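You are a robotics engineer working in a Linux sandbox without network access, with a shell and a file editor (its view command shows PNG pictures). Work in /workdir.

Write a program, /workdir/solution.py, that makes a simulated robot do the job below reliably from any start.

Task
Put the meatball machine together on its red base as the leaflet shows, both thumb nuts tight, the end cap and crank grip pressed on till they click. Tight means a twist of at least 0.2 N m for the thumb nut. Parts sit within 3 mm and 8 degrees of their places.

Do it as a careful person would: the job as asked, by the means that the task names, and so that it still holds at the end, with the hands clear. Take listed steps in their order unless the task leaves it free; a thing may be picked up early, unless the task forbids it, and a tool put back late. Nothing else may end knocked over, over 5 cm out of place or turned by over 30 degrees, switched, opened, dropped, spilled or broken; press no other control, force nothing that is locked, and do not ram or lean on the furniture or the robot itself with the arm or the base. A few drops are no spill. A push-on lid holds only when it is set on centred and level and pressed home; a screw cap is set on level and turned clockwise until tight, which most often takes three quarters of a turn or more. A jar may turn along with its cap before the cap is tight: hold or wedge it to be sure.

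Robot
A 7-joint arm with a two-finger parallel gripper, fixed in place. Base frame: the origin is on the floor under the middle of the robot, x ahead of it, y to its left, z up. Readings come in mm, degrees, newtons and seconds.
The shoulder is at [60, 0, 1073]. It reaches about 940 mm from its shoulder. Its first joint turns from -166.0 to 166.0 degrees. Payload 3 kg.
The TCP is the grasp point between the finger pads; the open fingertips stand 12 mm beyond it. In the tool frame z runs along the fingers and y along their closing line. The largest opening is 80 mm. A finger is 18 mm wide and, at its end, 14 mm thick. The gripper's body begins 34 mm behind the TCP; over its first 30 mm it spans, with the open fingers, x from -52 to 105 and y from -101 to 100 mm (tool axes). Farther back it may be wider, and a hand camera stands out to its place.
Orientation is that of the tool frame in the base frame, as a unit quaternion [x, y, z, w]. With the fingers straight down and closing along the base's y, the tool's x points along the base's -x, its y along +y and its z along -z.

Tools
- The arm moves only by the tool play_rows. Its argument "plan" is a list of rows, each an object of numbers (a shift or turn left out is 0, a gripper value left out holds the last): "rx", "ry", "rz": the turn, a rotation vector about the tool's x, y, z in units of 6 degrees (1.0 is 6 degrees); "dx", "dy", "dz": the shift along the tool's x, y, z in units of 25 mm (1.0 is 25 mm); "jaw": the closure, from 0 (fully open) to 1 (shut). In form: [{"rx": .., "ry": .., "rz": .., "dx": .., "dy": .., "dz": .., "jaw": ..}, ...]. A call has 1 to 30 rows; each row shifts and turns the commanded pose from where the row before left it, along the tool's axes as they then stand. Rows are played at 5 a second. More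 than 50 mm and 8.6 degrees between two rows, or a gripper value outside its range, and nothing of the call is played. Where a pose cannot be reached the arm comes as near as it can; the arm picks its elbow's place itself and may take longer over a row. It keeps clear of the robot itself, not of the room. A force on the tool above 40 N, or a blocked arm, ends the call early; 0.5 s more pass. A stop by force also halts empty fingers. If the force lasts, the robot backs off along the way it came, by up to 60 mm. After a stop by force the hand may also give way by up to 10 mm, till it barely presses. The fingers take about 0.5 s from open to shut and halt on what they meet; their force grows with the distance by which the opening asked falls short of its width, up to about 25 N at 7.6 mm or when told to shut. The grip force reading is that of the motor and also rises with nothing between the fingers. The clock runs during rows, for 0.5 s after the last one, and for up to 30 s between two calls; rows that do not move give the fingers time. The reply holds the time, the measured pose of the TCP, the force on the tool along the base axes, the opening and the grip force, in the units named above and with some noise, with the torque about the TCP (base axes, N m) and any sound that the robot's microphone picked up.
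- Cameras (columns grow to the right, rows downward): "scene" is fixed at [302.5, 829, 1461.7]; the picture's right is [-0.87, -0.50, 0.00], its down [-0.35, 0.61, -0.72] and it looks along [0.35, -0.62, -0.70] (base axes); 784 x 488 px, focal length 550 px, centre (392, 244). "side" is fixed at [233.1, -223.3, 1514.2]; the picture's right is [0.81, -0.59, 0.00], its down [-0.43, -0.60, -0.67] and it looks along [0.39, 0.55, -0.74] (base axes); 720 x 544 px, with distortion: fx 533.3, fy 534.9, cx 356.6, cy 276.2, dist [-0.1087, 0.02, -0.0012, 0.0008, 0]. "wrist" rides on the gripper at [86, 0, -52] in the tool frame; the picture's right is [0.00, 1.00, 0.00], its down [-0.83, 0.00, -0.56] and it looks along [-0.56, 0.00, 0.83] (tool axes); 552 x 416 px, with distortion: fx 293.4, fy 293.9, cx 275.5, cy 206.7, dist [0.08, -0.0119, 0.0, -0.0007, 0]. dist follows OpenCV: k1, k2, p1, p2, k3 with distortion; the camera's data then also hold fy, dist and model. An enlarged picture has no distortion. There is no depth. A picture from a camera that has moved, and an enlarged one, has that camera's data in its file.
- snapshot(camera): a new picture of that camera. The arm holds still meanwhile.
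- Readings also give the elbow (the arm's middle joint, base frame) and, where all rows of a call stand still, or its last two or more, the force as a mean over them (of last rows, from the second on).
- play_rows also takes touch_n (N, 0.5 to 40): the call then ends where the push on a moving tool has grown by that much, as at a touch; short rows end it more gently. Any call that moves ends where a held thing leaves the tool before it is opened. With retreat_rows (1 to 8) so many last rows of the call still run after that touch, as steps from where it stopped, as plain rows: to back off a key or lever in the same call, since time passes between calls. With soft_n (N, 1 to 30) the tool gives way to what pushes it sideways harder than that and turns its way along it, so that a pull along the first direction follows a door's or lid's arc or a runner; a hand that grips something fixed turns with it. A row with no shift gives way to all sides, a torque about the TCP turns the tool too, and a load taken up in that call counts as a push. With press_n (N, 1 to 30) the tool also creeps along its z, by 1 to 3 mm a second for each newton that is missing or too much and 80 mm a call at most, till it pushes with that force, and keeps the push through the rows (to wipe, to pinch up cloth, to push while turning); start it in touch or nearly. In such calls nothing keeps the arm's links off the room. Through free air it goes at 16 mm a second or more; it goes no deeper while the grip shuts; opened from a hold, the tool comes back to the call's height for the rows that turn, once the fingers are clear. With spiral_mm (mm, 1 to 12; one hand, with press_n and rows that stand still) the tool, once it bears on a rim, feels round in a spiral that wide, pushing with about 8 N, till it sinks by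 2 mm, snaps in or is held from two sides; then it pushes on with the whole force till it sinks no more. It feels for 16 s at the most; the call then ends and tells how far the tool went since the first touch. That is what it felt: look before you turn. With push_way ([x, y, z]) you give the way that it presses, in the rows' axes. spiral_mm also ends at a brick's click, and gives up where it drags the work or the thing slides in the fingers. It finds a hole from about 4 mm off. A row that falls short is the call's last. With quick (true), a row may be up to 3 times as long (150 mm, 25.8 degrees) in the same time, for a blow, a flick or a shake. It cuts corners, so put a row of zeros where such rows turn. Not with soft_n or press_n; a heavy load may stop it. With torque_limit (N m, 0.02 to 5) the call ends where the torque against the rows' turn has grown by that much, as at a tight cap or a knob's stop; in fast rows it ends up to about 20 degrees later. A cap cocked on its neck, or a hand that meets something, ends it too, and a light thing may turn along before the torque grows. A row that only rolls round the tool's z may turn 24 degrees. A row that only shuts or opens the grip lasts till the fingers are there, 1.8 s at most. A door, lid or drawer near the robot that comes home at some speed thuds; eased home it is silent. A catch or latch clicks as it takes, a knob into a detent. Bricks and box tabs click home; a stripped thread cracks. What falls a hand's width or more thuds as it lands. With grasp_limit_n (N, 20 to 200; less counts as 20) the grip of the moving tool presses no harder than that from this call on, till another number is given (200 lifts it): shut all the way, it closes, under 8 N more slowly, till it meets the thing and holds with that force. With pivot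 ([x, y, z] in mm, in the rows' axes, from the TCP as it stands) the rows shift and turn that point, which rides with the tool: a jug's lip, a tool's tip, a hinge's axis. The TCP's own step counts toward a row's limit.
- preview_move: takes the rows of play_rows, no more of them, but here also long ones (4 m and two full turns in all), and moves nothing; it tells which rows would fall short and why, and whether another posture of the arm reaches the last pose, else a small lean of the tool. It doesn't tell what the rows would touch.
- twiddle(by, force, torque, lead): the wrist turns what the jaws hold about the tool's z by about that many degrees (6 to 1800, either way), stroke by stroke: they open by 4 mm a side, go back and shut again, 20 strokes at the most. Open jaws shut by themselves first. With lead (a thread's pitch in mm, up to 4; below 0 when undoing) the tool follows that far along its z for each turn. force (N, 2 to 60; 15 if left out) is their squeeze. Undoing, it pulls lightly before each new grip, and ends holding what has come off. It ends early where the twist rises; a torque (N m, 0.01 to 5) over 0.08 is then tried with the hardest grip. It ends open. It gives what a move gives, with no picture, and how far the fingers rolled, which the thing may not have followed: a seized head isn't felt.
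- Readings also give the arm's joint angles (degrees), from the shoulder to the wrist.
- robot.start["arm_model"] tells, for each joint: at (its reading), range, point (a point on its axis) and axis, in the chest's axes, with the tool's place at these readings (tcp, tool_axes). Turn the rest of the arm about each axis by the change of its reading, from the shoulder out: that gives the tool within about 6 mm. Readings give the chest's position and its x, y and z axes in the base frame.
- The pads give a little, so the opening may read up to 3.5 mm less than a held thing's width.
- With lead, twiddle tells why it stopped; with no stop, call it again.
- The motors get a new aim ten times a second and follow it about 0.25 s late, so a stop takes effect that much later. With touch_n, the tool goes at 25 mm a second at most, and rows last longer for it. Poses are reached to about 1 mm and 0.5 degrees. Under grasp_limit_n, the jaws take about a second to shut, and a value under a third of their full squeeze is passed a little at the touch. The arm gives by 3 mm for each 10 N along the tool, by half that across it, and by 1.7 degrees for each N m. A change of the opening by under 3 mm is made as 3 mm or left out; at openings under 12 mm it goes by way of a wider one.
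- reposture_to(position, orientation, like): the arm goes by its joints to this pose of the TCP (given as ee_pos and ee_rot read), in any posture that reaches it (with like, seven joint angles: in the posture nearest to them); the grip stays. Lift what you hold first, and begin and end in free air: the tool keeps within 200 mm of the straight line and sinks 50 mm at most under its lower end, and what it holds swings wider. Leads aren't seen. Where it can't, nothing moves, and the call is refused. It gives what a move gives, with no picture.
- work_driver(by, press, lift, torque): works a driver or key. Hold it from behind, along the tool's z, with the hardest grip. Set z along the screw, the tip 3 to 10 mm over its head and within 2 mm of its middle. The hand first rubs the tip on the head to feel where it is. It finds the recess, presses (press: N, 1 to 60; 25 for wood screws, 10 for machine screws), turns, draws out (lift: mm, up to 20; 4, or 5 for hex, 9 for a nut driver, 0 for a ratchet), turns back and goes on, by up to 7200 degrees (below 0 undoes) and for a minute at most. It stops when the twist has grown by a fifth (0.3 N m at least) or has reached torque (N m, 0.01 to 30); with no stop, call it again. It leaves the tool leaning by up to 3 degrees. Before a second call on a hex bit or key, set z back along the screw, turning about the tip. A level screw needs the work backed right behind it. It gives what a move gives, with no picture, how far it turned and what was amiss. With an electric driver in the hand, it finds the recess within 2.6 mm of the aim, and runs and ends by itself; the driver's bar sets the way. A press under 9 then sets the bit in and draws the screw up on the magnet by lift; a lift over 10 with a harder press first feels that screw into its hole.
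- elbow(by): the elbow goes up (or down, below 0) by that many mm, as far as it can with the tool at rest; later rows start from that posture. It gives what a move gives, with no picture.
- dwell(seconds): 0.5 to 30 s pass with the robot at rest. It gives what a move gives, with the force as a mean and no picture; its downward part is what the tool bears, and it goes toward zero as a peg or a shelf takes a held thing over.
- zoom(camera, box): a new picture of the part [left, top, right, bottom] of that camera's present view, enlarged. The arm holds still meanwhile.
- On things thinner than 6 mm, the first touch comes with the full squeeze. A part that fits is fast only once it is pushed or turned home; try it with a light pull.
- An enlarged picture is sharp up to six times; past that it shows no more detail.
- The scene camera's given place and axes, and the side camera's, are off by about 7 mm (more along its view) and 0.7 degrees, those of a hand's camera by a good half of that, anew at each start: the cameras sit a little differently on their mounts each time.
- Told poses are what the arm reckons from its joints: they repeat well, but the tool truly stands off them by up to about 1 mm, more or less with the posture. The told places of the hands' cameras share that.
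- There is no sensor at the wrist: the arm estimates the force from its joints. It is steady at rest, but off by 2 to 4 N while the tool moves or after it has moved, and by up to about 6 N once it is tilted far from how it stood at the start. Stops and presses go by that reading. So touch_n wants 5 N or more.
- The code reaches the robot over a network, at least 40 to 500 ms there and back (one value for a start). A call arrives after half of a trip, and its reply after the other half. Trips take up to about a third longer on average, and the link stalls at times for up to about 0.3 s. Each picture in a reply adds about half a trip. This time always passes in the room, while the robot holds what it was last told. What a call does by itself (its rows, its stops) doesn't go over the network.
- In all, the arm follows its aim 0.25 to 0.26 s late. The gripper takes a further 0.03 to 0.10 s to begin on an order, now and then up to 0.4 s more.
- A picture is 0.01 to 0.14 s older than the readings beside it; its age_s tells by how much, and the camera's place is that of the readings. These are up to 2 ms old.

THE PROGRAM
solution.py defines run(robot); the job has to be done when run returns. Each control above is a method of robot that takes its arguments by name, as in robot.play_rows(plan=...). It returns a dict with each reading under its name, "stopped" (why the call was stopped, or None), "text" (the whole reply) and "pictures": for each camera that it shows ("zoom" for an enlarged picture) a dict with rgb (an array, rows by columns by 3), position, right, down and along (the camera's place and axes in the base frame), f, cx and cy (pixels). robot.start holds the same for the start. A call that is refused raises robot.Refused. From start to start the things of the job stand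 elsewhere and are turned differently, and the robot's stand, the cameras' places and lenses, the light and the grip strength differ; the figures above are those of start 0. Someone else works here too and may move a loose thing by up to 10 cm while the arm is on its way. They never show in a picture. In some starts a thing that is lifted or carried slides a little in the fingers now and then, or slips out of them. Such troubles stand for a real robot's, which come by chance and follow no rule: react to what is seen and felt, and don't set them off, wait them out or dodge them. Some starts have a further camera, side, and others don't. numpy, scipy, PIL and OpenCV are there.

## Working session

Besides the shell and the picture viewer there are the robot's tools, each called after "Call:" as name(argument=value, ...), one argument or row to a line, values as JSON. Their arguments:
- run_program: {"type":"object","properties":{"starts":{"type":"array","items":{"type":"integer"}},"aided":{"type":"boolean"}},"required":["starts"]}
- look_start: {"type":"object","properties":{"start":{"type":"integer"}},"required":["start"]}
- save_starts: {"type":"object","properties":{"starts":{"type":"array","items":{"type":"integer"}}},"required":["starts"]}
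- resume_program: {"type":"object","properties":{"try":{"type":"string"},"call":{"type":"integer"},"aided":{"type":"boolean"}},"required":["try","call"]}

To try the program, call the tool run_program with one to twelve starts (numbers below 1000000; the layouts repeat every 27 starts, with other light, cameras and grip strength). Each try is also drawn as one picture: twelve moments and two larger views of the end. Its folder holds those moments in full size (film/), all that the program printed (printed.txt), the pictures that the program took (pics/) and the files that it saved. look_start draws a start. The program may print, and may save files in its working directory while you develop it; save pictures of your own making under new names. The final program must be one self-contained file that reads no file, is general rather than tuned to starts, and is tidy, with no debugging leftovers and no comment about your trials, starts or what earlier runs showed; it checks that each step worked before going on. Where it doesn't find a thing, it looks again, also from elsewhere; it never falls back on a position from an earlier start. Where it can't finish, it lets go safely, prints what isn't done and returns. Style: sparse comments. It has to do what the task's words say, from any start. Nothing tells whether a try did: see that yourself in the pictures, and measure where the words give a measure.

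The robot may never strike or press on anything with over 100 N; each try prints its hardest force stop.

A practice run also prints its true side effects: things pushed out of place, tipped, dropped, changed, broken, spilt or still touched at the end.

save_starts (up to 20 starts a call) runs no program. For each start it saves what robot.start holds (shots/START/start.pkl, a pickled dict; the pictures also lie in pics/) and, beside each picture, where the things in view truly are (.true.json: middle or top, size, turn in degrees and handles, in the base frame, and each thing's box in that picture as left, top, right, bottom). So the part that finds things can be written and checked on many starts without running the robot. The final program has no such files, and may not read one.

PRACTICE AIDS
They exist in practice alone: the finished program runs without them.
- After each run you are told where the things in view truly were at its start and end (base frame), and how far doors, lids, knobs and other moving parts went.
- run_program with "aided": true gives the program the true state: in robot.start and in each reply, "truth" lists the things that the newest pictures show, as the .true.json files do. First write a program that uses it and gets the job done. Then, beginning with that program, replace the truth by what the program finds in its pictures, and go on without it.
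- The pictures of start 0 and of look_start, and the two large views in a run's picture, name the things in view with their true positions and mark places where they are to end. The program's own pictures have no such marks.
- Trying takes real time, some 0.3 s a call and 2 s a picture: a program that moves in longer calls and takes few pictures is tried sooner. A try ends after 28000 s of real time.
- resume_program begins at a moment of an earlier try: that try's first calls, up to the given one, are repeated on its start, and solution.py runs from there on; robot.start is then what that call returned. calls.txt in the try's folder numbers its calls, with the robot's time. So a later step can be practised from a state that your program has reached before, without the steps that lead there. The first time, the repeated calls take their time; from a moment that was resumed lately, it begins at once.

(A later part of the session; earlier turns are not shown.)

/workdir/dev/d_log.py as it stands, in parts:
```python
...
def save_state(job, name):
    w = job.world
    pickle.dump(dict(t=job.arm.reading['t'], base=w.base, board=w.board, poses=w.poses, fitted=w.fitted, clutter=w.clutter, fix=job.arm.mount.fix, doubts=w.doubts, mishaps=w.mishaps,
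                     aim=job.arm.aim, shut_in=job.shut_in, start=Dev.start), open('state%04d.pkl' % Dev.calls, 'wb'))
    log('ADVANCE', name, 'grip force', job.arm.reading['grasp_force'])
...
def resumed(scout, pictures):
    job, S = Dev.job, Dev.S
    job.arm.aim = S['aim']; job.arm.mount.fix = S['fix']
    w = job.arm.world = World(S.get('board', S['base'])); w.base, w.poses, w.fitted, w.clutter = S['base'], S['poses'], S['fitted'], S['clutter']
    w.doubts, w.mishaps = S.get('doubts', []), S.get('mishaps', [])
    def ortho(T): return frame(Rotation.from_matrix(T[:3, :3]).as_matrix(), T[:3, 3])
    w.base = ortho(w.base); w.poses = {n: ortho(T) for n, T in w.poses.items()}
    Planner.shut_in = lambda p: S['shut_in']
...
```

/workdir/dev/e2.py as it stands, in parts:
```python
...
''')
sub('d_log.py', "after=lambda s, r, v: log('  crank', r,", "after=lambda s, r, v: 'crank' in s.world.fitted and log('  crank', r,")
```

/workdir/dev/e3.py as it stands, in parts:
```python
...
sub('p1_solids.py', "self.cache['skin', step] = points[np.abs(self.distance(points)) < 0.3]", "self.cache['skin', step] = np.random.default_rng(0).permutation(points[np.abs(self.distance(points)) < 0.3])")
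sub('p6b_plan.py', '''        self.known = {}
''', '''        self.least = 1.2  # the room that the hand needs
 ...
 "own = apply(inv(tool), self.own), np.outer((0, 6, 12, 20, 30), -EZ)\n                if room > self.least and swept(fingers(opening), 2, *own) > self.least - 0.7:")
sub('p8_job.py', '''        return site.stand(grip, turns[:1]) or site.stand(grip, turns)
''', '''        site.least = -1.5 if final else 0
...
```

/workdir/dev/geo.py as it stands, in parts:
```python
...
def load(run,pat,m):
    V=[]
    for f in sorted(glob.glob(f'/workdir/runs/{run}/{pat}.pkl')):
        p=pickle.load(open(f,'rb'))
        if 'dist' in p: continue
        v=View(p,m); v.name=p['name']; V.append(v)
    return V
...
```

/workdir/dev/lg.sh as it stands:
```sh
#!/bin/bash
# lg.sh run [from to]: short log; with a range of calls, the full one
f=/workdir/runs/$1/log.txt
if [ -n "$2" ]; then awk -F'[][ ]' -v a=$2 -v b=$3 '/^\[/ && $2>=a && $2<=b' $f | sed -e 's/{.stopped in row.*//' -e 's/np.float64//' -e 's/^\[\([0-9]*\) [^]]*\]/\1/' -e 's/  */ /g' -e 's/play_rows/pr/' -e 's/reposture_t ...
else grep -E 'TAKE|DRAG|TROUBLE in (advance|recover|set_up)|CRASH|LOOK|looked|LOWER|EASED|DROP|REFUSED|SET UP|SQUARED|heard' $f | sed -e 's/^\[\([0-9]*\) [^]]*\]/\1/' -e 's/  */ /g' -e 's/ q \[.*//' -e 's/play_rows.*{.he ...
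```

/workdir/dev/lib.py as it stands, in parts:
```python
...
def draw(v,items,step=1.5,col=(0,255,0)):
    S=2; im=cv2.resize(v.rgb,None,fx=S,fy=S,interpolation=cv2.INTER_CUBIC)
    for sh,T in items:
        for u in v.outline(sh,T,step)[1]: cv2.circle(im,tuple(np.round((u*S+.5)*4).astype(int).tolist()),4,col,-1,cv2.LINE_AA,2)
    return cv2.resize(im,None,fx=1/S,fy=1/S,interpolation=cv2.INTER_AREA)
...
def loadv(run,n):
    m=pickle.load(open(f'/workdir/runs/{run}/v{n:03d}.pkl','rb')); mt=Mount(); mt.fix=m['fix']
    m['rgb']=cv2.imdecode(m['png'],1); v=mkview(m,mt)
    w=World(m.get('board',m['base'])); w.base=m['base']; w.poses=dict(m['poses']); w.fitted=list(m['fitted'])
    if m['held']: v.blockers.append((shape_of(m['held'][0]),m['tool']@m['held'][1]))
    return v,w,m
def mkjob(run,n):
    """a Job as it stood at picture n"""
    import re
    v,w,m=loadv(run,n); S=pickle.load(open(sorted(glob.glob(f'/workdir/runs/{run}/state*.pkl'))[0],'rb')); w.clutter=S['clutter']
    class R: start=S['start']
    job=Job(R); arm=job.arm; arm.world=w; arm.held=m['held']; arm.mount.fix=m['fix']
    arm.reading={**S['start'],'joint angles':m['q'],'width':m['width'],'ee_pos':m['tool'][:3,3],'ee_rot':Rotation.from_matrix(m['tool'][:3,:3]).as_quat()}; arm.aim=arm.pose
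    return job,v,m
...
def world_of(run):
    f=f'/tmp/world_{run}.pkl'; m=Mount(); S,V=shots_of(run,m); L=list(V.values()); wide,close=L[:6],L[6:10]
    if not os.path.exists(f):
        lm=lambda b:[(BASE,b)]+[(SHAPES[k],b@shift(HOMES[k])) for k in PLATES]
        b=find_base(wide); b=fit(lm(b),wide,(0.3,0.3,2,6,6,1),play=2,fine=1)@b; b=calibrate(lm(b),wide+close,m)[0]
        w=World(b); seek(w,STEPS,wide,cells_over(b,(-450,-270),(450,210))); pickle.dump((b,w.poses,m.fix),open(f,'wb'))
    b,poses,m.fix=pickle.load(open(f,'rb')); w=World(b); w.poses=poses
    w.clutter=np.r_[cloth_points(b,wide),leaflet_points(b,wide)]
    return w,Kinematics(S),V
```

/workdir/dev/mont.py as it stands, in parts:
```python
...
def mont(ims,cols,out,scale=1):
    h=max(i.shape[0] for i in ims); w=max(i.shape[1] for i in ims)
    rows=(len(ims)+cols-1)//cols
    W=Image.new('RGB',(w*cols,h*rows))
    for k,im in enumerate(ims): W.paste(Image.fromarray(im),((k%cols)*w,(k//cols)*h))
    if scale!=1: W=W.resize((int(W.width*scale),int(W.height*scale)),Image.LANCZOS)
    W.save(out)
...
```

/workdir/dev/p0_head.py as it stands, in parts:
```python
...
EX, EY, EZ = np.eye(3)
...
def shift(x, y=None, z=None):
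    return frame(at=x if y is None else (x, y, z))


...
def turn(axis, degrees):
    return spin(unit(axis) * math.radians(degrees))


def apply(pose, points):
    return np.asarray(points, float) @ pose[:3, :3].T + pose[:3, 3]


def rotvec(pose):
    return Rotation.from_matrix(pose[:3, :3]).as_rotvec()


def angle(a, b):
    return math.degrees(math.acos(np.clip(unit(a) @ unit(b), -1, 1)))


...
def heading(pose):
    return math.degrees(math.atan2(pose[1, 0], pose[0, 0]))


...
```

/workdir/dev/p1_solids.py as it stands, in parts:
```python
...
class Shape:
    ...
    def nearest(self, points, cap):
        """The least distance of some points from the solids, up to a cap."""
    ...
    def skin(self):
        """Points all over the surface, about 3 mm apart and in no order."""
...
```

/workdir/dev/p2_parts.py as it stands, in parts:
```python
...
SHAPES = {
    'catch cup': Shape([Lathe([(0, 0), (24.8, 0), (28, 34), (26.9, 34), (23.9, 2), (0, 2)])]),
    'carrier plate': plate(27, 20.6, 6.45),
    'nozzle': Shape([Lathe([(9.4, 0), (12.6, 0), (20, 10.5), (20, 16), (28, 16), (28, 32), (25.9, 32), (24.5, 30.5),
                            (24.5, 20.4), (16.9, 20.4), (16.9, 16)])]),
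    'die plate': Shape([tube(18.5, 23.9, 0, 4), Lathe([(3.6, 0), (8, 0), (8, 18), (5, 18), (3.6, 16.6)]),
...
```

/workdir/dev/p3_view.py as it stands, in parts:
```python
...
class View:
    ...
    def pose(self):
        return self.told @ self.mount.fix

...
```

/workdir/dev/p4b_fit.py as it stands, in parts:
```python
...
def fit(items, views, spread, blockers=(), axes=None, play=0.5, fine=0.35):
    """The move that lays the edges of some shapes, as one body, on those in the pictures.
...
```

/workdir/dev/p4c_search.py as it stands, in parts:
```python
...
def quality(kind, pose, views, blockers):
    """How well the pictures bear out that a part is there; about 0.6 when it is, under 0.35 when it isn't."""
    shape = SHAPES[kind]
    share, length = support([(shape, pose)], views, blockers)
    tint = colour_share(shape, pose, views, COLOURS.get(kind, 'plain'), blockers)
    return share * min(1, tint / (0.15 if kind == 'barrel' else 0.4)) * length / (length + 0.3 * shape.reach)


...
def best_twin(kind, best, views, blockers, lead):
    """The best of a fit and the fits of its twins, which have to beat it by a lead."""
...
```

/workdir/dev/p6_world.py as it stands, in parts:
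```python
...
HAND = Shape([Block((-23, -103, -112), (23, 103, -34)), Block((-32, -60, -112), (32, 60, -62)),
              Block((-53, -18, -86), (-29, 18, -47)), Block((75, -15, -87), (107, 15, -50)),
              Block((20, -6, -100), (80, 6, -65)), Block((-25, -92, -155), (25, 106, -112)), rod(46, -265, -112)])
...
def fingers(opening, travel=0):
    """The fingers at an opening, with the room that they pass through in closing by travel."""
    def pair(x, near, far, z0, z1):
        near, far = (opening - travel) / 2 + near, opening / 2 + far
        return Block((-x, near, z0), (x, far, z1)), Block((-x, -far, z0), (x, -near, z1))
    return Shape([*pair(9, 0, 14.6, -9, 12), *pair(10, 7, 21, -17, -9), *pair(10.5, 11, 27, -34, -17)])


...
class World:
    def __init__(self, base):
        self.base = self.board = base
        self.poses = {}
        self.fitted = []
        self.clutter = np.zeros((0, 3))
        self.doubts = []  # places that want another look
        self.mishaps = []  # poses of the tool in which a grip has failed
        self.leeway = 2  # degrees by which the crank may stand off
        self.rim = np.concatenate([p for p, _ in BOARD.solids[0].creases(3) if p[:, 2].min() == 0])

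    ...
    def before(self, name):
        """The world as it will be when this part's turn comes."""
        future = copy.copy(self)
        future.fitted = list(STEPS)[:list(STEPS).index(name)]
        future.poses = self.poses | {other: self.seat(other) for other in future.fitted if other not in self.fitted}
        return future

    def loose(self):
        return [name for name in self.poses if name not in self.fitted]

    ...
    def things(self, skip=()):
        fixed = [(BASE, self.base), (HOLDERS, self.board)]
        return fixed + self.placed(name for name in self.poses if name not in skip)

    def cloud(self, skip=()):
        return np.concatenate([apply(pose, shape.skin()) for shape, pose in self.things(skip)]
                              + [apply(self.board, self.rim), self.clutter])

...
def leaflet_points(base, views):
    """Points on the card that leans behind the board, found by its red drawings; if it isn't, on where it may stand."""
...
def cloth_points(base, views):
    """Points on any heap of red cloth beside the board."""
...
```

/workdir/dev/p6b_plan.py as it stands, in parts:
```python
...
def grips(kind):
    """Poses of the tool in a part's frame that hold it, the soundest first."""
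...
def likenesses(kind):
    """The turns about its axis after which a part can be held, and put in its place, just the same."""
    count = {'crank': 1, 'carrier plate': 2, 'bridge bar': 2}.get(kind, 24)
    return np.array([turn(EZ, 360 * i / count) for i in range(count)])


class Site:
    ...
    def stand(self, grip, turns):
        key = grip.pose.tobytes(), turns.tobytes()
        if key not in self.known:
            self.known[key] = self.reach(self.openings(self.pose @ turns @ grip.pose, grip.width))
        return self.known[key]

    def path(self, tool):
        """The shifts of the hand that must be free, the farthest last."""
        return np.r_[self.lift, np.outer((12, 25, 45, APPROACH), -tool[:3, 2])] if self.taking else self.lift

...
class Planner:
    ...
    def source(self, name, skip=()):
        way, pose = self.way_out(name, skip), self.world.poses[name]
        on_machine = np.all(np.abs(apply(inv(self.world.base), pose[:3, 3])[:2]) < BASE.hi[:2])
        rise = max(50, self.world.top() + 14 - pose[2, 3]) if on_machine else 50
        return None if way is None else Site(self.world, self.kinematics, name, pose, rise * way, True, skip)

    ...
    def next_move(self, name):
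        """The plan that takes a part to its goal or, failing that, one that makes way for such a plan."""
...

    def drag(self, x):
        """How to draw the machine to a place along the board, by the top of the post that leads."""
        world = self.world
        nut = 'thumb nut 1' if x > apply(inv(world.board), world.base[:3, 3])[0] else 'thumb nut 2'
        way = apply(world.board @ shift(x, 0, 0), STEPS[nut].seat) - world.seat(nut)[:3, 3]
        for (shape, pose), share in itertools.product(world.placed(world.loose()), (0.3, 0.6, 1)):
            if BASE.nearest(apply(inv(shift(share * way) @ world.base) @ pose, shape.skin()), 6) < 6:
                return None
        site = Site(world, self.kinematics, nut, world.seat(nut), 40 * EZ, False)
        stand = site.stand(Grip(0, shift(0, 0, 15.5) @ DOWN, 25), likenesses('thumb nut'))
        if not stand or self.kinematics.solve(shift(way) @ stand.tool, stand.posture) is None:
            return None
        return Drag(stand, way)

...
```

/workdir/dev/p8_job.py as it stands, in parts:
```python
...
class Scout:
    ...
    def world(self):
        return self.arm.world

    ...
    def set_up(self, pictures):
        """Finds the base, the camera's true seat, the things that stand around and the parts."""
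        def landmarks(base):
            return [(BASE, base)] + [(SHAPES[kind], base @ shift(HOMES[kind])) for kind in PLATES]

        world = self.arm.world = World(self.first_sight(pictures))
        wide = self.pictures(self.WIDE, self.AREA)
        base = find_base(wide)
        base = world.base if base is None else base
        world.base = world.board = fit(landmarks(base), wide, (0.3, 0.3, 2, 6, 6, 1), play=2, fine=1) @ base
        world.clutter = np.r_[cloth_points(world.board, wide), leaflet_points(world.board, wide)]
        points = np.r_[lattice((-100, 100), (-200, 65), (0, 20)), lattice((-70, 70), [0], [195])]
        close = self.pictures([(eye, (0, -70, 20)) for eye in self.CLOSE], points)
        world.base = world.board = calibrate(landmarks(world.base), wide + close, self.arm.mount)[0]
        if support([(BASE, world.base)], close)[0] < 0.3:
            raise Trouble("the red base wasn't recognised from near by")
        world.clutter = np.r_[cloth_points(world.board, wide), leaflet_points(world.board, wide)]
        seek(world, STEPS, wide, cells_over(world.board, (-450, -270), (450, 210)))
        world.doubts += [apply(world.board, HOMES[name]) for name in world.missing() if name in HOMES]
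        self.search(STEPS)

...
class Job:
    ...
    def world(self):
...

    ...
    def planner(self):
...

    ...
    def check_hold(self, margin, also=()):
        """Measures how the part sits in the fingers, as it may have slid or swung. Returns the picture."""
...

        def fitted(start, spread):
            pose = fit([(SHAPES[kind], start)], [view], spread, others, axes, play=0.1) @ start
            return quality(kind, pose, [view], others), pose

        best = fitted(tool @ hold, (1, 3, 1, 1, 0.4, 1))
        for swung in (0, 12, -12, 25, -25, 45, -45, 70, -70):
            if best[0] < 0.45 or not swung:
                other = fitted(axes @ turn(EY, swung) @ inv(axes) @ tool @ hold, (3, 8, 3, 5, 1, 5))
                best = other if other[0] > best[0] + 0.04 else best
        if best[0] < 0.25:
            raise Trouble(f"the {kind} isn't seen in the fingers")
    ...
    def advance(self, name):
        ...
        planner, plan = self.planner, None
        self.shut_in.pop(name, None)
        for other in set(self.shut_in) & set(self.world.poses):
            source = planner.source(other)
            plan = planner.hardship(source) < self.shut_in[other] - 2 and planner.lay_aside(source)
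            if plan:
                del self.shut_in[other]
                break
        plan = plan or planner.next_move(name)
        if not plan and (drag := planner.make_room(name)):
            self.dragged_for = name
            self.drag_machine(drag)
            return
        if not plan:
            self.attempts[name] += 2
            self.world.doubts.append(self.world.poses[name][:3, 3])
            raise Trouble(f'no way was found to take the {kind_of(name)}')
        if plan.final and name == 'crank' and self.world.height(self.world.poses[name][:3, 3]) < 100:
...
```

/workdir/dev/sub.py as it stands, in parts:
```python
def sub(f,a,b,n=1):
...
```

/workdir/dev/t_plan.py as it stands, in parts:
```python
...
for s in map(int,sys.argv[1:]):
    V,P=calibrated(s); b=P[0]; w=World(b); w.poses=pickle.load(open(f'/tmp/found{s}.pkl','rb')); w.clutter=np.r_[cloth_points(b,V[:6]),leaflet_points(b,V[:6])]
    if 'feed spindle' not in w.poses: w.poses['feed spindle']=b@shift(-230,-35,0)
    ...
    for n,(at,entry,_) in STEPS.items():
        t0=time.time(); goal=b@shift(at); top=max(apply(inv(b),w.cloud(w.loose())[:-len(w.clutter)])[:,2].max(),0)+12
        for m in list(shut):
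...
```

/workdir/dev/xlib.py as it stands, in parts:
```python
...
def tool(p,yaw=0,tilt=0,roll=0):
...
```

View /tmp/a.png

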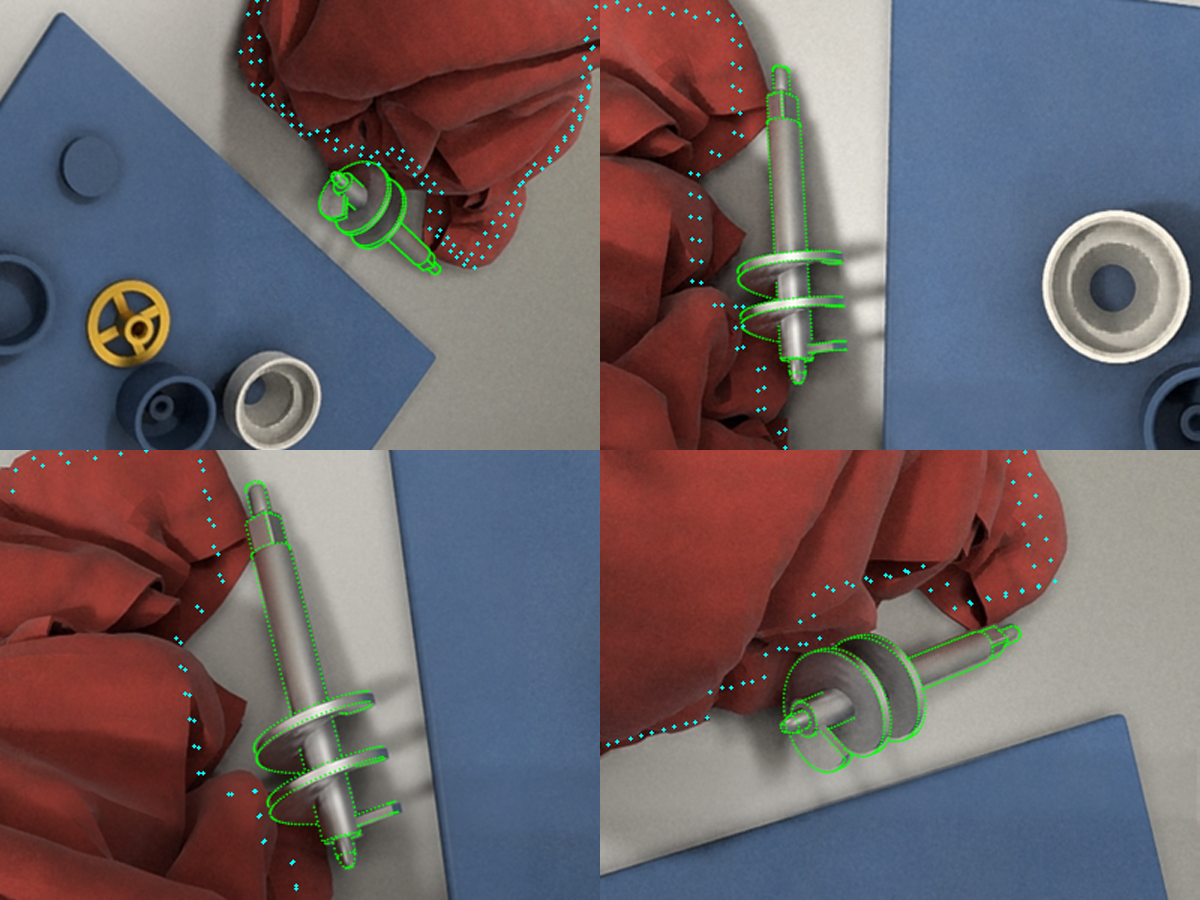

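```bash
cd /workdir; cat > /tmp/e5.py <<'EOF'
import sys; sys.path.insert(0,'/workdir/dev')
from lib import *
w,K,V=world_of('027_start15'); b=w.base
T=w.poses['feed spindle']; sh=SHAPES['feed spindle']
L=list(V.values()); cl=cloth_points(b,L[:6]); card=w.clutter[len(cl):]
w1=w.before('feed spindle')
from scipy.spatial import cKDTree
d=cKDTree(apply(T,sh.skin())).query(cl)[0]
for r in (0,10,15,20,25,30,40):
    w1.clutter=np.r_[cl[d>r],card]; pl=Planner(w1,K); p=pl.next_move('feed spindle')
    print(r, p and (p.name,p.final,round(p.cost,1),p.grip.width,p.pick.opening,round(angle(p.pick.tool[:3,2],-EZ)),apply(inv(T),p.pick.tool[:3,3]),p.pick.posture.round(),'intr %.1f'%fingers(p.pick.opening).nearest(apply(inv(p.pick.tool),cl),10)))
w1.clutter=card; src=Planner(w1,K).source('feed spindle')
for g in grips('feed spindle'):
    s=src.stand(g,likenesses('feed spindle'))
    if s and g.width<40: print('w',g.width,'g %.1f s %.1f'%(g.cost,s.cost),g.pose[:3,3],'tilt %.0f'%angle(s.tool[:3,2],-EZ),'open',s.opening,'cloth %.1f %.1f'%(fingers(s.opening).nearest(apply(inv(s.tool),cl),10),HAND.nearest(apply(inv(s.tool),cl),30)))
EOF
python3 /tmp/e5.py | cut -c1-200 | head -40
```

```text
0 None
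10 None
15 None
20 None
25 None
30 None
40 None
w 39.2 g 8.2 s 1.8 [-5.36  0.   28.33] tilt 30 open 53 cloth -4.6 -22.9
w 39.2 g 8.2 s 2.1 [-6.06  0.   29.33] tilt 20 open 53 cloth -6.7 -22.7
w 39.2 g 8.2 s 2.0 [ 6.06  0.   29.33] tilt 20 open 53 cloth -6.7 -22.7
w 39.2 g 8.2 s 1.8 [ 5.36  0.   28.33] tilt 30 open 53 cloth -4.6 -22.9
w 39.2 g 8.2 s 2.3 [-4.06  0.   25.87] tilt 20 open 53 cloth -4.4 -22.3
w 39.2 g 8.2 s 2.3 [ 4.06  0.   25.87] tilt 20 open 53 cloth -4.4 -22.3
w 39.2 g 8.2 s 2.9 [ 6.15  0.   27.62] tilt 60 open 53 cloth -3.9 -22.8
w 39.2 g 8.3 s 2.0 [ 6.96  0.   28.77] tilt 50 open 53 cloth -3.9 -22.6
w 39.2 g 8.3 s 2.7 [ 6.96  0.   36.1 ] tilt 50 open 53 cloth -3.7 -21.4
w 39.2 g 8.3 s 1.0 [-7.93  0.   31.4 ] tilt 30 open 53 cloth -5.9 -21.8
w 39.2 g 8.3 s 1.0 [ 7.93  0.   31.4 ] tilt 30 open 53 cloth -5.9 -21.8
w 39.2 g 8.3 s 1.5 [ 7.56  0.   30.04] tilt 40 open 53 cloth -3.9 -21.6
w 39.2 g 8.4 s 0.8 [-6.06  0.   22.  ] tilt 20 open 53 cloth -1.8 -21.5
w 39.2 g 8.4 s 0.6 [-8.06  0.   25.46] tilt 20 open 53 cloth -3.9 -21.9
w 39.2 g 8.4 s 0.8 [ 6.06  0.   22.  ] tilt 20 open 53 cloth -1.8 -21.5
w 39.2 g 8.4 s 0.6 [ 8.06  0.   25.46] tilt 20 open 53 cloth -3.9 -21.9
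w 39.2 g 8.5 s 1.9 [ 7.56  0.   37.38] tilt 40 open 53 cloth -6.4 -23.0
w 39.2 g 8.5 s 1.4 [-5.36  0.   21.  ] tilt 30 open 53 cloth -1.2 -22.6
w 39.2 g 8.5 s 0.6 [-7.93  0.   24.06] tilt 30 open 53 cloth -3.9 -21.5
w 39.2 g 8.5 s 1.4 [ 5.36  0.   21.  ] tilt 30 open 53 cloth -1.2 -22.6
w 39.2 g 8.5 s 0.6 [ 7.93  0.   24.06] tilt 30 open 53 cloth -3.9 -21.5
w 39.2 g 8.6 s 2.0 [ 4.5   0.   20.14] tilt 40 open 53 cloth -0.1 -22.9
w 39.2 g 8.6 s 1.0 [ 7.56  0.   22.71] tilt 40 open 53 cloth -3.9 -22.3
w 39.2 g 8.6 s 1.6 [-7.93  0.   38.73] tilt 30 open 53 cloth -6.4 -22.9
w 39.2 g 8.6 s 1.6 [ 7.93  0.   38.73] tilt 30 open 53 cloth -6.4 -22.9
w 39.2 g 8.6 s 2.5 [-2.79  0.   17.94] tilt 30 open 53 cloth -1.1 -20.6
w 39.2 g 8.6 s 2.5 [ 2.79  0.   17.94] tilt 30 open 53 cloth -1.1 -20.6
w 39.2 g 8.6 s 3.0 [ 3.5   0.   19.44] tilt 50 open 53 cloth 0.1 -22.4
w 39.2 g 8.6 s 1.7 [ 6.96  0.   21.44] tilt 50 open 53 cloth -3.9 -22.9
w 39.2 g 8.7 s 1.3 [-4.06  0.   18.54] tilt 20 open 53 cloth -1.8 -21.7
w 39.2 g 8.7 s 1.3 [ 4.06  0.   18.54] tilt 20 open 53 cloth -1.8 -21.7
w 39.2 g 8.7 s 2.7 [ 6.15  0.   20.29] tilt 60 open 53 cloth -3.9 -22.5
```

```bash
cd /workdir; cat > /tmp/e5.py <<'EOF'
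import sys; sys.path.insert(0,'/workdir/dev')
from lib import *
w,K,V=world_of('027_start15'); b=w.base
T=w.poses['feed spindle']; sh=SHAPES['feed spindle']
L=list(V.values()); cl=cloth_points(b,L[:6]); card=w.clutter[len(cl):]
w1=w.before('feed spindle'); c=apply(inv(b),cl); print(c.min(0),c.max(0))
for y in (-40,0,40): print(y,[(int(x),int(c[(abs(c[:,0]-x)<1)&(abs(c[:,1]-y)<9),2].max(initial=-10))) for x in range(-408,-560,-16)])
for r in (0,5,10,15,20,30,40):
    w1.clutter=np.r_[cl-r*EZ,card]; pl=Planner(w1,K); p=pl.next_move('feed spindle')
    print(r, p and (p.name,p.final,round(float(p.cost),1),p.grip.width,p.pick.opening,round(angle(p.pick.tool[:3,2],-EZ)),apply(inv(T),p.pick.tool[:3,3]),'intr %.1f %.1f'%(fingers(p.pick.opening).nearest(apply(inv(p.pick.tool),cl),10),HAND.nearest(apply(inv(p.pick.tool),cl),30))))
EOF
python3 /tmp/e5.py | cut -c1-200 | head -40; python3 - <<'EOF'
import json,glob
for f in glob.glob('/workdir/shots/15/pics/*.true.json'):
    for t in json.load(open(f))['things']:
        if 'shirt' in t['name']: print({k:v for k,v in t.items()})
EOF
```

```text
[-608. -116.   -5.] [-400.  108.  105.]
-40 [(-408, 15), (-424, 35), (-440, 55), (-456, 75), (-472, 95), (-488, 95), (-504, 75), (-520, 65), (-536, 45), (-552, 35)]
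0 [(-408, -10), (-424, 15), (-440, 35), (-456, 55), (-472, 75), (-488, 95), (-504, 85), (-520, 75), (-536, 65), (-552, 55)]
40 [(-408, -10), (-424, -10), (-440, 25), (-456, 45), (-472, 65), (-488, 75), (-504, 65), (-520, 55), (-536, 45), (-552, 35)]
0 None
5 None
10 None
15 None
20 None
30 ('feed spindle', False, 14.8, 51, 59, 20, array([ 3.75, -7.15, 32.33]), 'intr -2.9 -9.7')
40 ('feed spindle', False, 13.5, 51, 65, 20, array([ 5.49, -4.08, 27.76]), 'intr -6.8 -16.4')
```

```bash
cd /workdir; cat > /tmp/e6.py <<'EOF'
import sys; sys.path.insert(0,'/workdir/dev')
from lib import *
ims=[]
for n in (59,61):
    v,w,m=loadv('025_start28',n); name,hold=m['held']; v.blockers=v.blockers[:1]; tool=m['tool']; kind=name; others=w.things()
    T=tool@hold; t=m['truth'][name][0]
    def show(l,r): 
        d=inv(T)@r[1]; print(n,l,'%.2f'%r[0],'err',apply(r[1],SHAPES[kind].middle)-t['centre'],'tool rot',np.degrees(rotvec(inv(tool)@r[1]@inv(T)@tool)),'roll %.0f'%heading(d),'tilt %.0f/%s'%(angle(r[1][:3,2],EZ),t['tilt']))
    show('as is',(quality(kind,T,[v],others),T))
    axes=tool@shift(0,0,3)
    def fitted(start,spread):
        pose=fit([(SHAPES[kind],start)],[v],spread,others,axes,play=0.1)@start
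        return quality(kind,pose,[v],others),pose
    R=[]
    for ax,a in [(EZ,0)]+[(ax,a) for ax in (EZ,EX) for a in (8,-8,16,-16,25,-25)]:
        r=fitted(axes@turn(ax,a)@inv(axes)@T,(8,8,8,4,4,4)); R.append(r); show(f'{ax} {a}',r)
    r=max(R,key=lambda r:r[0]); r=best_twin(kind,r,[v],others,0.02); show('twin',r)
    ims+= [draw(v,[(SHAPES[kind],T)]),draw(v,[(SHAPES[kind],r[1])])]
mont(ims,2,'/tmp/a.png')
EOF
python3 /tmp/e6.py
```

```text
59 as is 0.16 err [-7.88 -5.88 -2.03] tool rot [-0. -0.  0.] roll -0 tilt 93/93
59 [0. 0. 1.] 0 0.31 err [-1.33 -3.98 -6.58] tool rot [-2.96 -0.67  0.62] roll -1 tilt 95/93
59 [0. 0. 1.] 8 0.75 err [ 0.05 -0.18 -0.09] tool rot [-4.17 -1.45  8.47] roll 2 tilt 93/93
59 [0. 0. 1.] -8 0.22 err [-7.03 -3.52 -5.83] tool rot [-1.99  0.12 -6.21] roll -4 tilt 97/93
59 [0. 0. 1.] 16 0.75 err [ 0.04 -0.17 -0.07] tool rot [-4.1  -1.48  8.46] roll 2 tilt 93/93
59 [0. 0. 1.] -16 0.20 err [-9.91 -8.25 -1.62] tool rot [  1.01   2.51 -12.42] roll -5 tilt 97/93
59 [0. 0. 1.] 25 0.24 err [-1.72  0.32 -1.77] tool rot [ 0.32 -0.67 21.52] roll 8 tilt 85/93
59 [0. 0. 1.] -25 0.16 err [-20.12 -12.06  -6.93] tool rot [ -0.06  -0.58 -26.41] roll -9 tilt 107/93
59 [1. 0. 0.] 8 0.24 err [-5.44 -3.01  0.32] tool rot [5.84 0.03 2.47] roll 4 tilt 89/93
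59 [1. 0. 0.] -8 0.50 err [-0.47 -3.78 -5.31] tool rot [-12.36   2.57   0.97] roll -9 tilt 97/93
59 [1. 0. 0.] 16 0.21 err [-6.    0.36  1.68] tool rot [12.96  0.51  1.71] roll 8 tilt 85/93
59 [1. 0. 0.] -16 0.50 err [-0.42 -3.9  -5.08] tool rot [-15.32   5.46  -0.99] roll -13 tilt 97/93
59 [1. 0. 0.] 25 0.17 err [-14.24  -3.33   4.77] tool rot [22.72  1.11 -0.11] roll 15 tilt 79/93
59 [1. 0. 0.] -25 0.32 err [-2.69 -6.62 -6.2 ] tool rot [-22.27   0.62  -1.13] roll -14 tilt 104/93
59 twin 0.75 err [ 0.05 -0.18 -0.09] tool rot [-4.17 -1.45  8.47] roll 2 tilt 93/93
61 as is 0.30 err [-1.05 -1.98  1.73] tool rot [-0. -0.  0.] roll -0 tilt 100/105
61 [0. 0. 1.] 0 0.34 err [-0.42 -0.3   0.43] tool rot [-0.2  -1.45  3.04] roll 2 tilt 101/105
61 [0. 0. 1.] 8 0.65 err [ 0.84 -1.28 -0.7 ] tool rot [-1.89 -5.63  7.63] roll 5 tilt 105/105
61 [0. 0. 1.] -8 0.25 err [-0.28 -3.67  0.59] tool rot [ 2.52  0.44 -4.56] roll -0 tilt 98/105
61 [0. 0. 1.] 16 0.32 err [ 3.54 -1.15 -4.75] tool rot [ 4.17 -7.98 14.72] roll 13 tilt 103/105
61 [0. 0. 1.] -16 0.22 err [ 1.8  -4.52 -3.45] tool rot [  3.42  -1.36 -12.87] roll -1 tilt 100/105
61 [0. 0. 1.] 25 0.20 err [-1.33  6.21  3.61] tool rot [-1.41 -2.78 23.19] roll 9 tilt 102/105
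61 [0. 0. 1.] -25 0.16 err [  4.46 -13.84   0.35] tool rot [  0.    -3.09 -24.9 ] roll -7 tilt 105/105
61 [1. 0. 0.] 8 0.25 err [-3.17  1.67  2.78] tool rot [ 5.94 -0.55 -1.93] roll 4 tilt 96/105
61 [1. 0. 0.] -8 0.65 err [ 0.85 -1.27 -0.64] tool rot [-2.53 -5.    7.24] roll 4 tilt 105/105
61 [1. 0. 0.] 16 0.18 err [-3.4  -1.57  5.29] tool rot [15.53  0.58 -0.28] roll 10 tilt 88/105
61 [1. 0. 0.] -16 0.35 err [ 3.   -2.13 -6.12] tool rot [-16.72  -0.45  -0.2 ] roll -10 tilt 112/105
61 [1. 0. 0.] 25 0.16 err [-5.27 -1.62  7.77] tool rot [20.27 -1.49 -2.18] roll 15 tilt 86/105
61 [1. 0. 0.] -25 0.29 err [ 1.75 -0.37  0.7 ] tool rot [-23.71   2.09   1.95] roll -15 tilt 113/105
61 twin 0.65 err [ 0.85 -1.27 -0.64] tool rot [-2.53 -5.    7.24] roll 4 tilt 105/105
```

View /tmp/a.png

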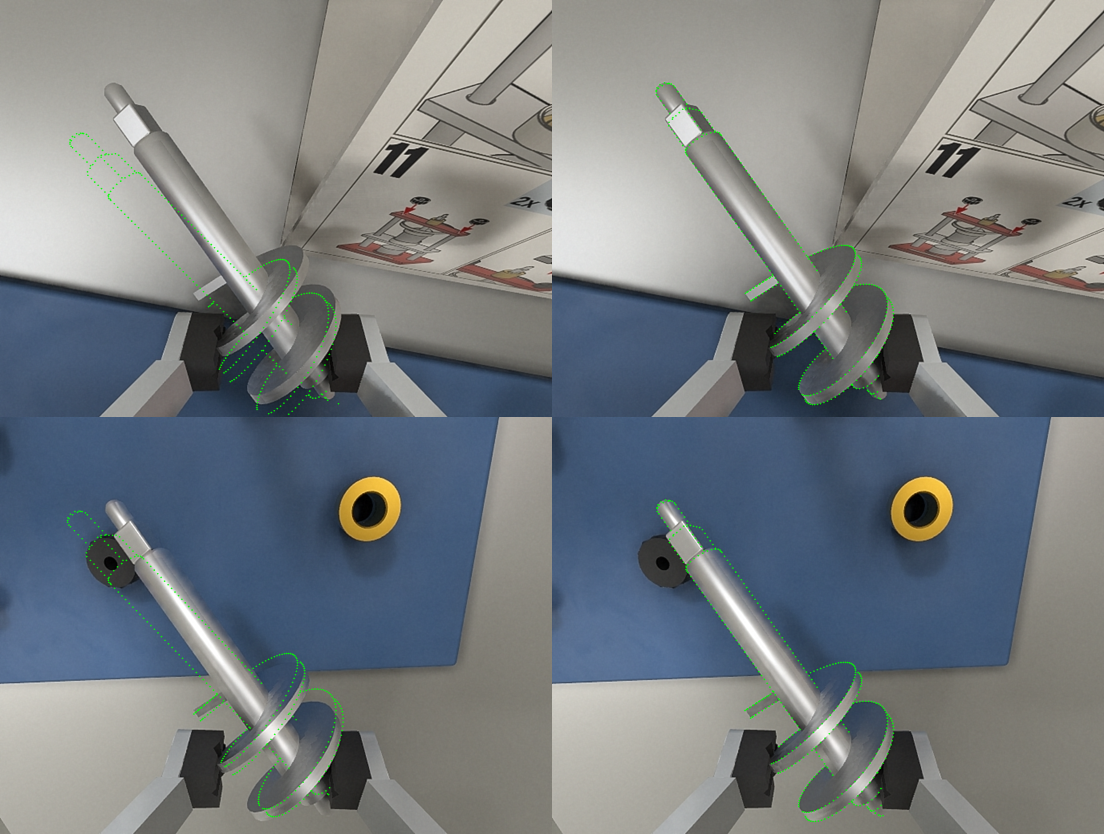

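```bash
cd /workdir/dev; python3 - <<'EOF'
import sys; sys.path.insert(0,'/workdir/dev')
from sub import sub
sub('p6_world.py','''        self.clutter = np.zeros((0, 3))
''','''        self.leaflet = self.cloth = np.zeros((0, 3))
''')
sub('p6_world.py','self.rim), self.clutter])','self.rim), self.leaflet, self.cloth])')
sub('p8_job.py','''        world.clutter = np.r_[cloth_points(world.board, wide), leaflet_points(world.board, wide)]
''','''        world.leaflet, world.cloth = leaflet_points(world.board, wide), cloth_points(world.board, wide)
''',0)
sub('p6b_plan.py','''    def drag(self, x):''','''    def brush_cloth(self, name):
        """A next move in which the hand may press into the heap of cloth, as little as can be."""
        for give in (15, 30, 45) if len(self.world.cloth) else ():
            pressed = copy.copy(self.world)
            pressed.cloth = self.world.cloth - give * EZ
            if plan := Planner(pressed, self.kinematics).next_move(name):
                return plan
        return None

    def drag(self, x):''')
sub('p8_job.py','plan = plan or planner.next_move(name)\n','plan = plan or planner.next_move(name) or planner.brush_cloth(name)\n')
sub('p8_job.py','''        def fitted(start, spread):
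            pose = fit([(SHAPES[kind], start)], [view], spread, others, axes, play=0.1) @ start
            return quality(kind, pose, [view], others), pose

        best = fitted(tool @ hold, (1, 3, 1, 1, 0.4, 1))
        for swung in (0, 12, -12, 25, -25, 45, -45, 70, -70):
            if best[0] < 0.45 or not swung:
                other = fitted(axes @ turn(EY, swung) @ inv(axes) @ tool @ hold, (3, 8, 3, 5, 1, 5))
                best = other if other[0] > best[0] + 0.04 else best
''','''        def fitted(axis, degrees, spread):
            start = axes @ turn(axis, degrees) @ inv(axes) @ tool @ hold
            pose = fit([(SHAPES[kind], start)], [view], spread, others, axes, play=0.1) @ start
            return quality(kind, pose, [view], others), pose

        swings = [(EY, degrees, (3, 8, 3, 5, 1, 5)) for degrees in (0, 12, -12, 25, -25, 45, -45, 70, -70)]
        twists = [(axis, degrees, (8, 8, 8, 4, 4, 4)) for degrees in (9, -9, 20, -20) for axis in (EZ, EX)]
        best = fitted(EY, 0, (1, 3, 1, 1, 0.4, 1))
        for axis, degrees, spread in swings + twists * (kind == 'feed spindle'):
            if best[0] < 0.45 or not degrees:
                other = fitted(axis, degrees, spread)
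                best = other if other[0] > best[0] + 0.04 else best
''')
sub('d_log.py',"clutter=w.clutter,","clutter=w.leaflet, cloth=w.cloth,")
sub('d_log.py',"w.base, w.poses, w.fitted, w.clutter = S['base'], S['poses'], S['fitted'], S['clutter']","w.base, w.poses, w.fitted, w.leaflet = S['base'], S['poses'], S['fitted'], S['clutter']; w.cloth = S.get('cloth', w.cloth)")
sub('lib.py',"w.clutter=S['clutter']","w.leaflet=S['clutter']; w.cloth=S.get('cloth',w.cloth)")
sub('lib.py',"w.clutter=np.r_[cloth_points(b,wide),leaflet_points(b,wide)]","w.cloth,w.leaflet=cloth_points(b,wide),leaflet_points(b,wide)")
sub('t_plan.py',"w.clutter=np.r_[cloth_points(b,V[:6]),leaflet_points(b,V[:6])]","w.cloth,w.leaflet=cloth_points(b,V[:6]),leaflet_points(b,V[:6])")
sub('t_plan.py',"; top=max(apply(inv(b),w.cloud(w.loose())[:-len(w.clutter)])[:,2].max(),0)+12","")
EOF
grep -n clutter p*.py; sed -i 's/|heard/|heard|40 N|blocked/' lg.sh; ./mk.sh d_log.py; cat > /tmp/e5.py <<'EOF'
import sys; sys.path.insert(0,'/workdir/dev')
from lib import *
w,K,V=world_of('027_start15'); w1=w.before('feed spindle'); p=Planner(w1,K).brush_cloth('feed spindle'); print(p.cost,p.grip.width)
job,v,m=mkjob('025_start28',59); job.arm.picture=lambda *a: v; v.blockers=v.blockers[:1]; job.check_hold(10); print(apply(job.arm.carried,SHAPES['feed spindle'].middle)-m['truth']['feed spindle'][0]['centre'])
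EOF
python3 /tmp/e5.py
```

```text
2524 ../solution.py
14.821411443121118 51
[ 0.06 -0.17 -0.08]
```

Call:
run_program(
  starts=[14,15],
  aided=true,
)

```text
start 14: the program ran to its end; ended at 1048 s after 627 calls; force stops 0; side effects: none; picture: runs/029_start14/film.png
truly, at the start (base frame, mm): catch cup middle [438.0, 300.0, 767.0], turned 153.0 degrees; carrier plate middle [518.0, 160.0, 766.0], turned -90.0 degrees; nozzle middle [480.0, 391.0, 768.0], turned -89.0 degrees; die plate middle [406.0, 479.0, 749.0], turned 75.0 degrees; barrel middle [622.0, 468.0, 776.0], turned -49.0 degrees; feed spindle middle [491.0, 360.0, 788.0], turned 55.0 degrees; hopper middle [706.0, 341.0, 765.0], turned -161.0 degrees; bridge bar middle [452.0, 160.0, 766.0], turned -90.0 degrees; bearing bush middle [508.0, -63.0, 762.0], turned 57.0 degrees; crank middle [640.0, -33.0, 767.0], turned -176.0 degrees; thumb nut middle [737.0, -78.0, 757.0], turned -42.0 degrees; thumb nut middle [712.0, 37.0, 757.0], turned 55.0 degrees; end cap middle [480.0, -140.0, 758.0], turned -90.0 degrees; crank grip middle [460.0, 18.0, 761.0], turned -63.0 degrees
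truly, at the end (base frame, mm): catch cup middle [624.0, 160.0, 783.0], turned 77.0 degrees; carrier plate middle [624.0, 160.0, 826.0], turned -89.0 degrees; nozzle middle [624.0, 159.0, 830.0], turned -108.0 degrees; die plate middle [624.0, 159.0, 844.0], turned 1.0 degrees; barrel middle [625.0, 159.0, 865.0], turned -107.0 degrees; feed spindle middle [624.0, 159.0, 904.0], turned -91.0 degrees; hopper middle [624.0, 159.0, 898.0], turned 27.0 degrees; bridge bar middle [624.0, 159.0, 922.0], turned 91.0 degrees; bearing bush middle [624.0, 159.0, 931.0], turned 134.0 degrees; crank middle [623.0, 126.0, 959.0], turned -91.0 degrees; thumb nut middle [623.0, 226.0, 933.0], turned -81.0 degrees; thumb nut middle [624.0, 94.0, 933.0], turned -82.0 degrees; end cap middle [624.0, 158.0, 963.0], turned -151.0 degrees; crank grip middle [622.0, 93.0, 971.0], turned -64.0 degrees; machine base middle [624.0, 160.0, 844.0], turned -89.0 degrees; blue work board middle [590.0, 160.0, 760.0], turned -90.0 degrees
The machine is put together.
fitted 14 robot 1048 s, real 2757 s

start 15: the program ran to its end; ended at 1119 s after 730 calls; force stops 0; side effects: none; picture: runs/029_start15/film.png
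truly, at the start (base frame, mm): catch cup middle [146.0, 562.0, 767.0], turned -166.0 degrees; carrier plate middle [324.0, 479.0, 766.0], turned -45.0 degrees; nozzle middle [221.0, 757.0, 766.0], turned 37.0 degrees; die plate middle [162.0, 682.0, 759.0], turned 105.0 degrees; barrel middle [419.0, 690.0, 776.0], turned -125.0 degrees; feed spindle middle [139.0, 855.0, 755.0], turned -32.0 degrees; hopper middle [315.0, 711.0, 765.0], turned -45.0 degrees; bridge bar middle [277.0, 433.0, 766.0], turned -45.0 degrees; bearing bush middle [495.0, 296.0, 762.0], turned -100.0 degrees; crank middle [566.0, 436.0, 767.0], turned 52.0 degrees; thumb nut middle [501.0, 368.0, 757.0], turned 6.0 degrees; thumb nut middle [561.0, 536.0, 757.0], turned -142.0 degrees; end cap middle [538.0, 275.0, 758.0], turned -92.0 degrees; crank grip middle [497.0, 449.0, 761.0], turned -29.0 degrees
truly, at the end (base frame, mm): catch cup middle [399.0, 557.0, 783.0], turned 12.0 degrees; carrier plate middle [399.0, 556.0, 826.0], turned -45.0 degrees; nozzle middle [399.0, 557.0, 830.0], turned 105.0 degrees; die plate middle [400.0, 558.0, 844.0], turned 44.0 degrees; barrel middle [399.0, 558.0, 865.0], turned -158.0 degrees; feed spindle middle [399.0, 558.0, 904.0], turned -46.0 degrees; hopper middle [398.0, 557.0, 898.0], turned 98.0 degrees; bridge bar middle [399.0, 557.0, 922.0], turned 135.0 degrees; bearing bush middle [399.0, 557.0, 931.0], turned -14.0 degrees; crank middle [421.0, 534.0, 959.0], turned -47.0 degrees; thumb nut middle [447.0, 510.0, 933.0], turned -67.0 degrees; thumb nut middle [353.0, 602.0, 933.0], turned 141.0 degrees; end cap middle [399.0, 558.0, 962.0], turned -79.0 degrees; crank grip middle [444.0, 510.0, 971.0], turned -49.0 degrees;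 machine base middle [400.0, 556.0, 844.0], turned -45.0 degrees; blue work board middle [375.0, 531.0, 760.0], turned -45.0 degrees
catch cup: the catch cup slipped out of the fingers
hopper: the hopper slipped out of the fingers
thumb nut 2: the thumb nut slipped out of the fingers
The machine is put together.
fitted 14 robot 1119 s, real 3222 s
```

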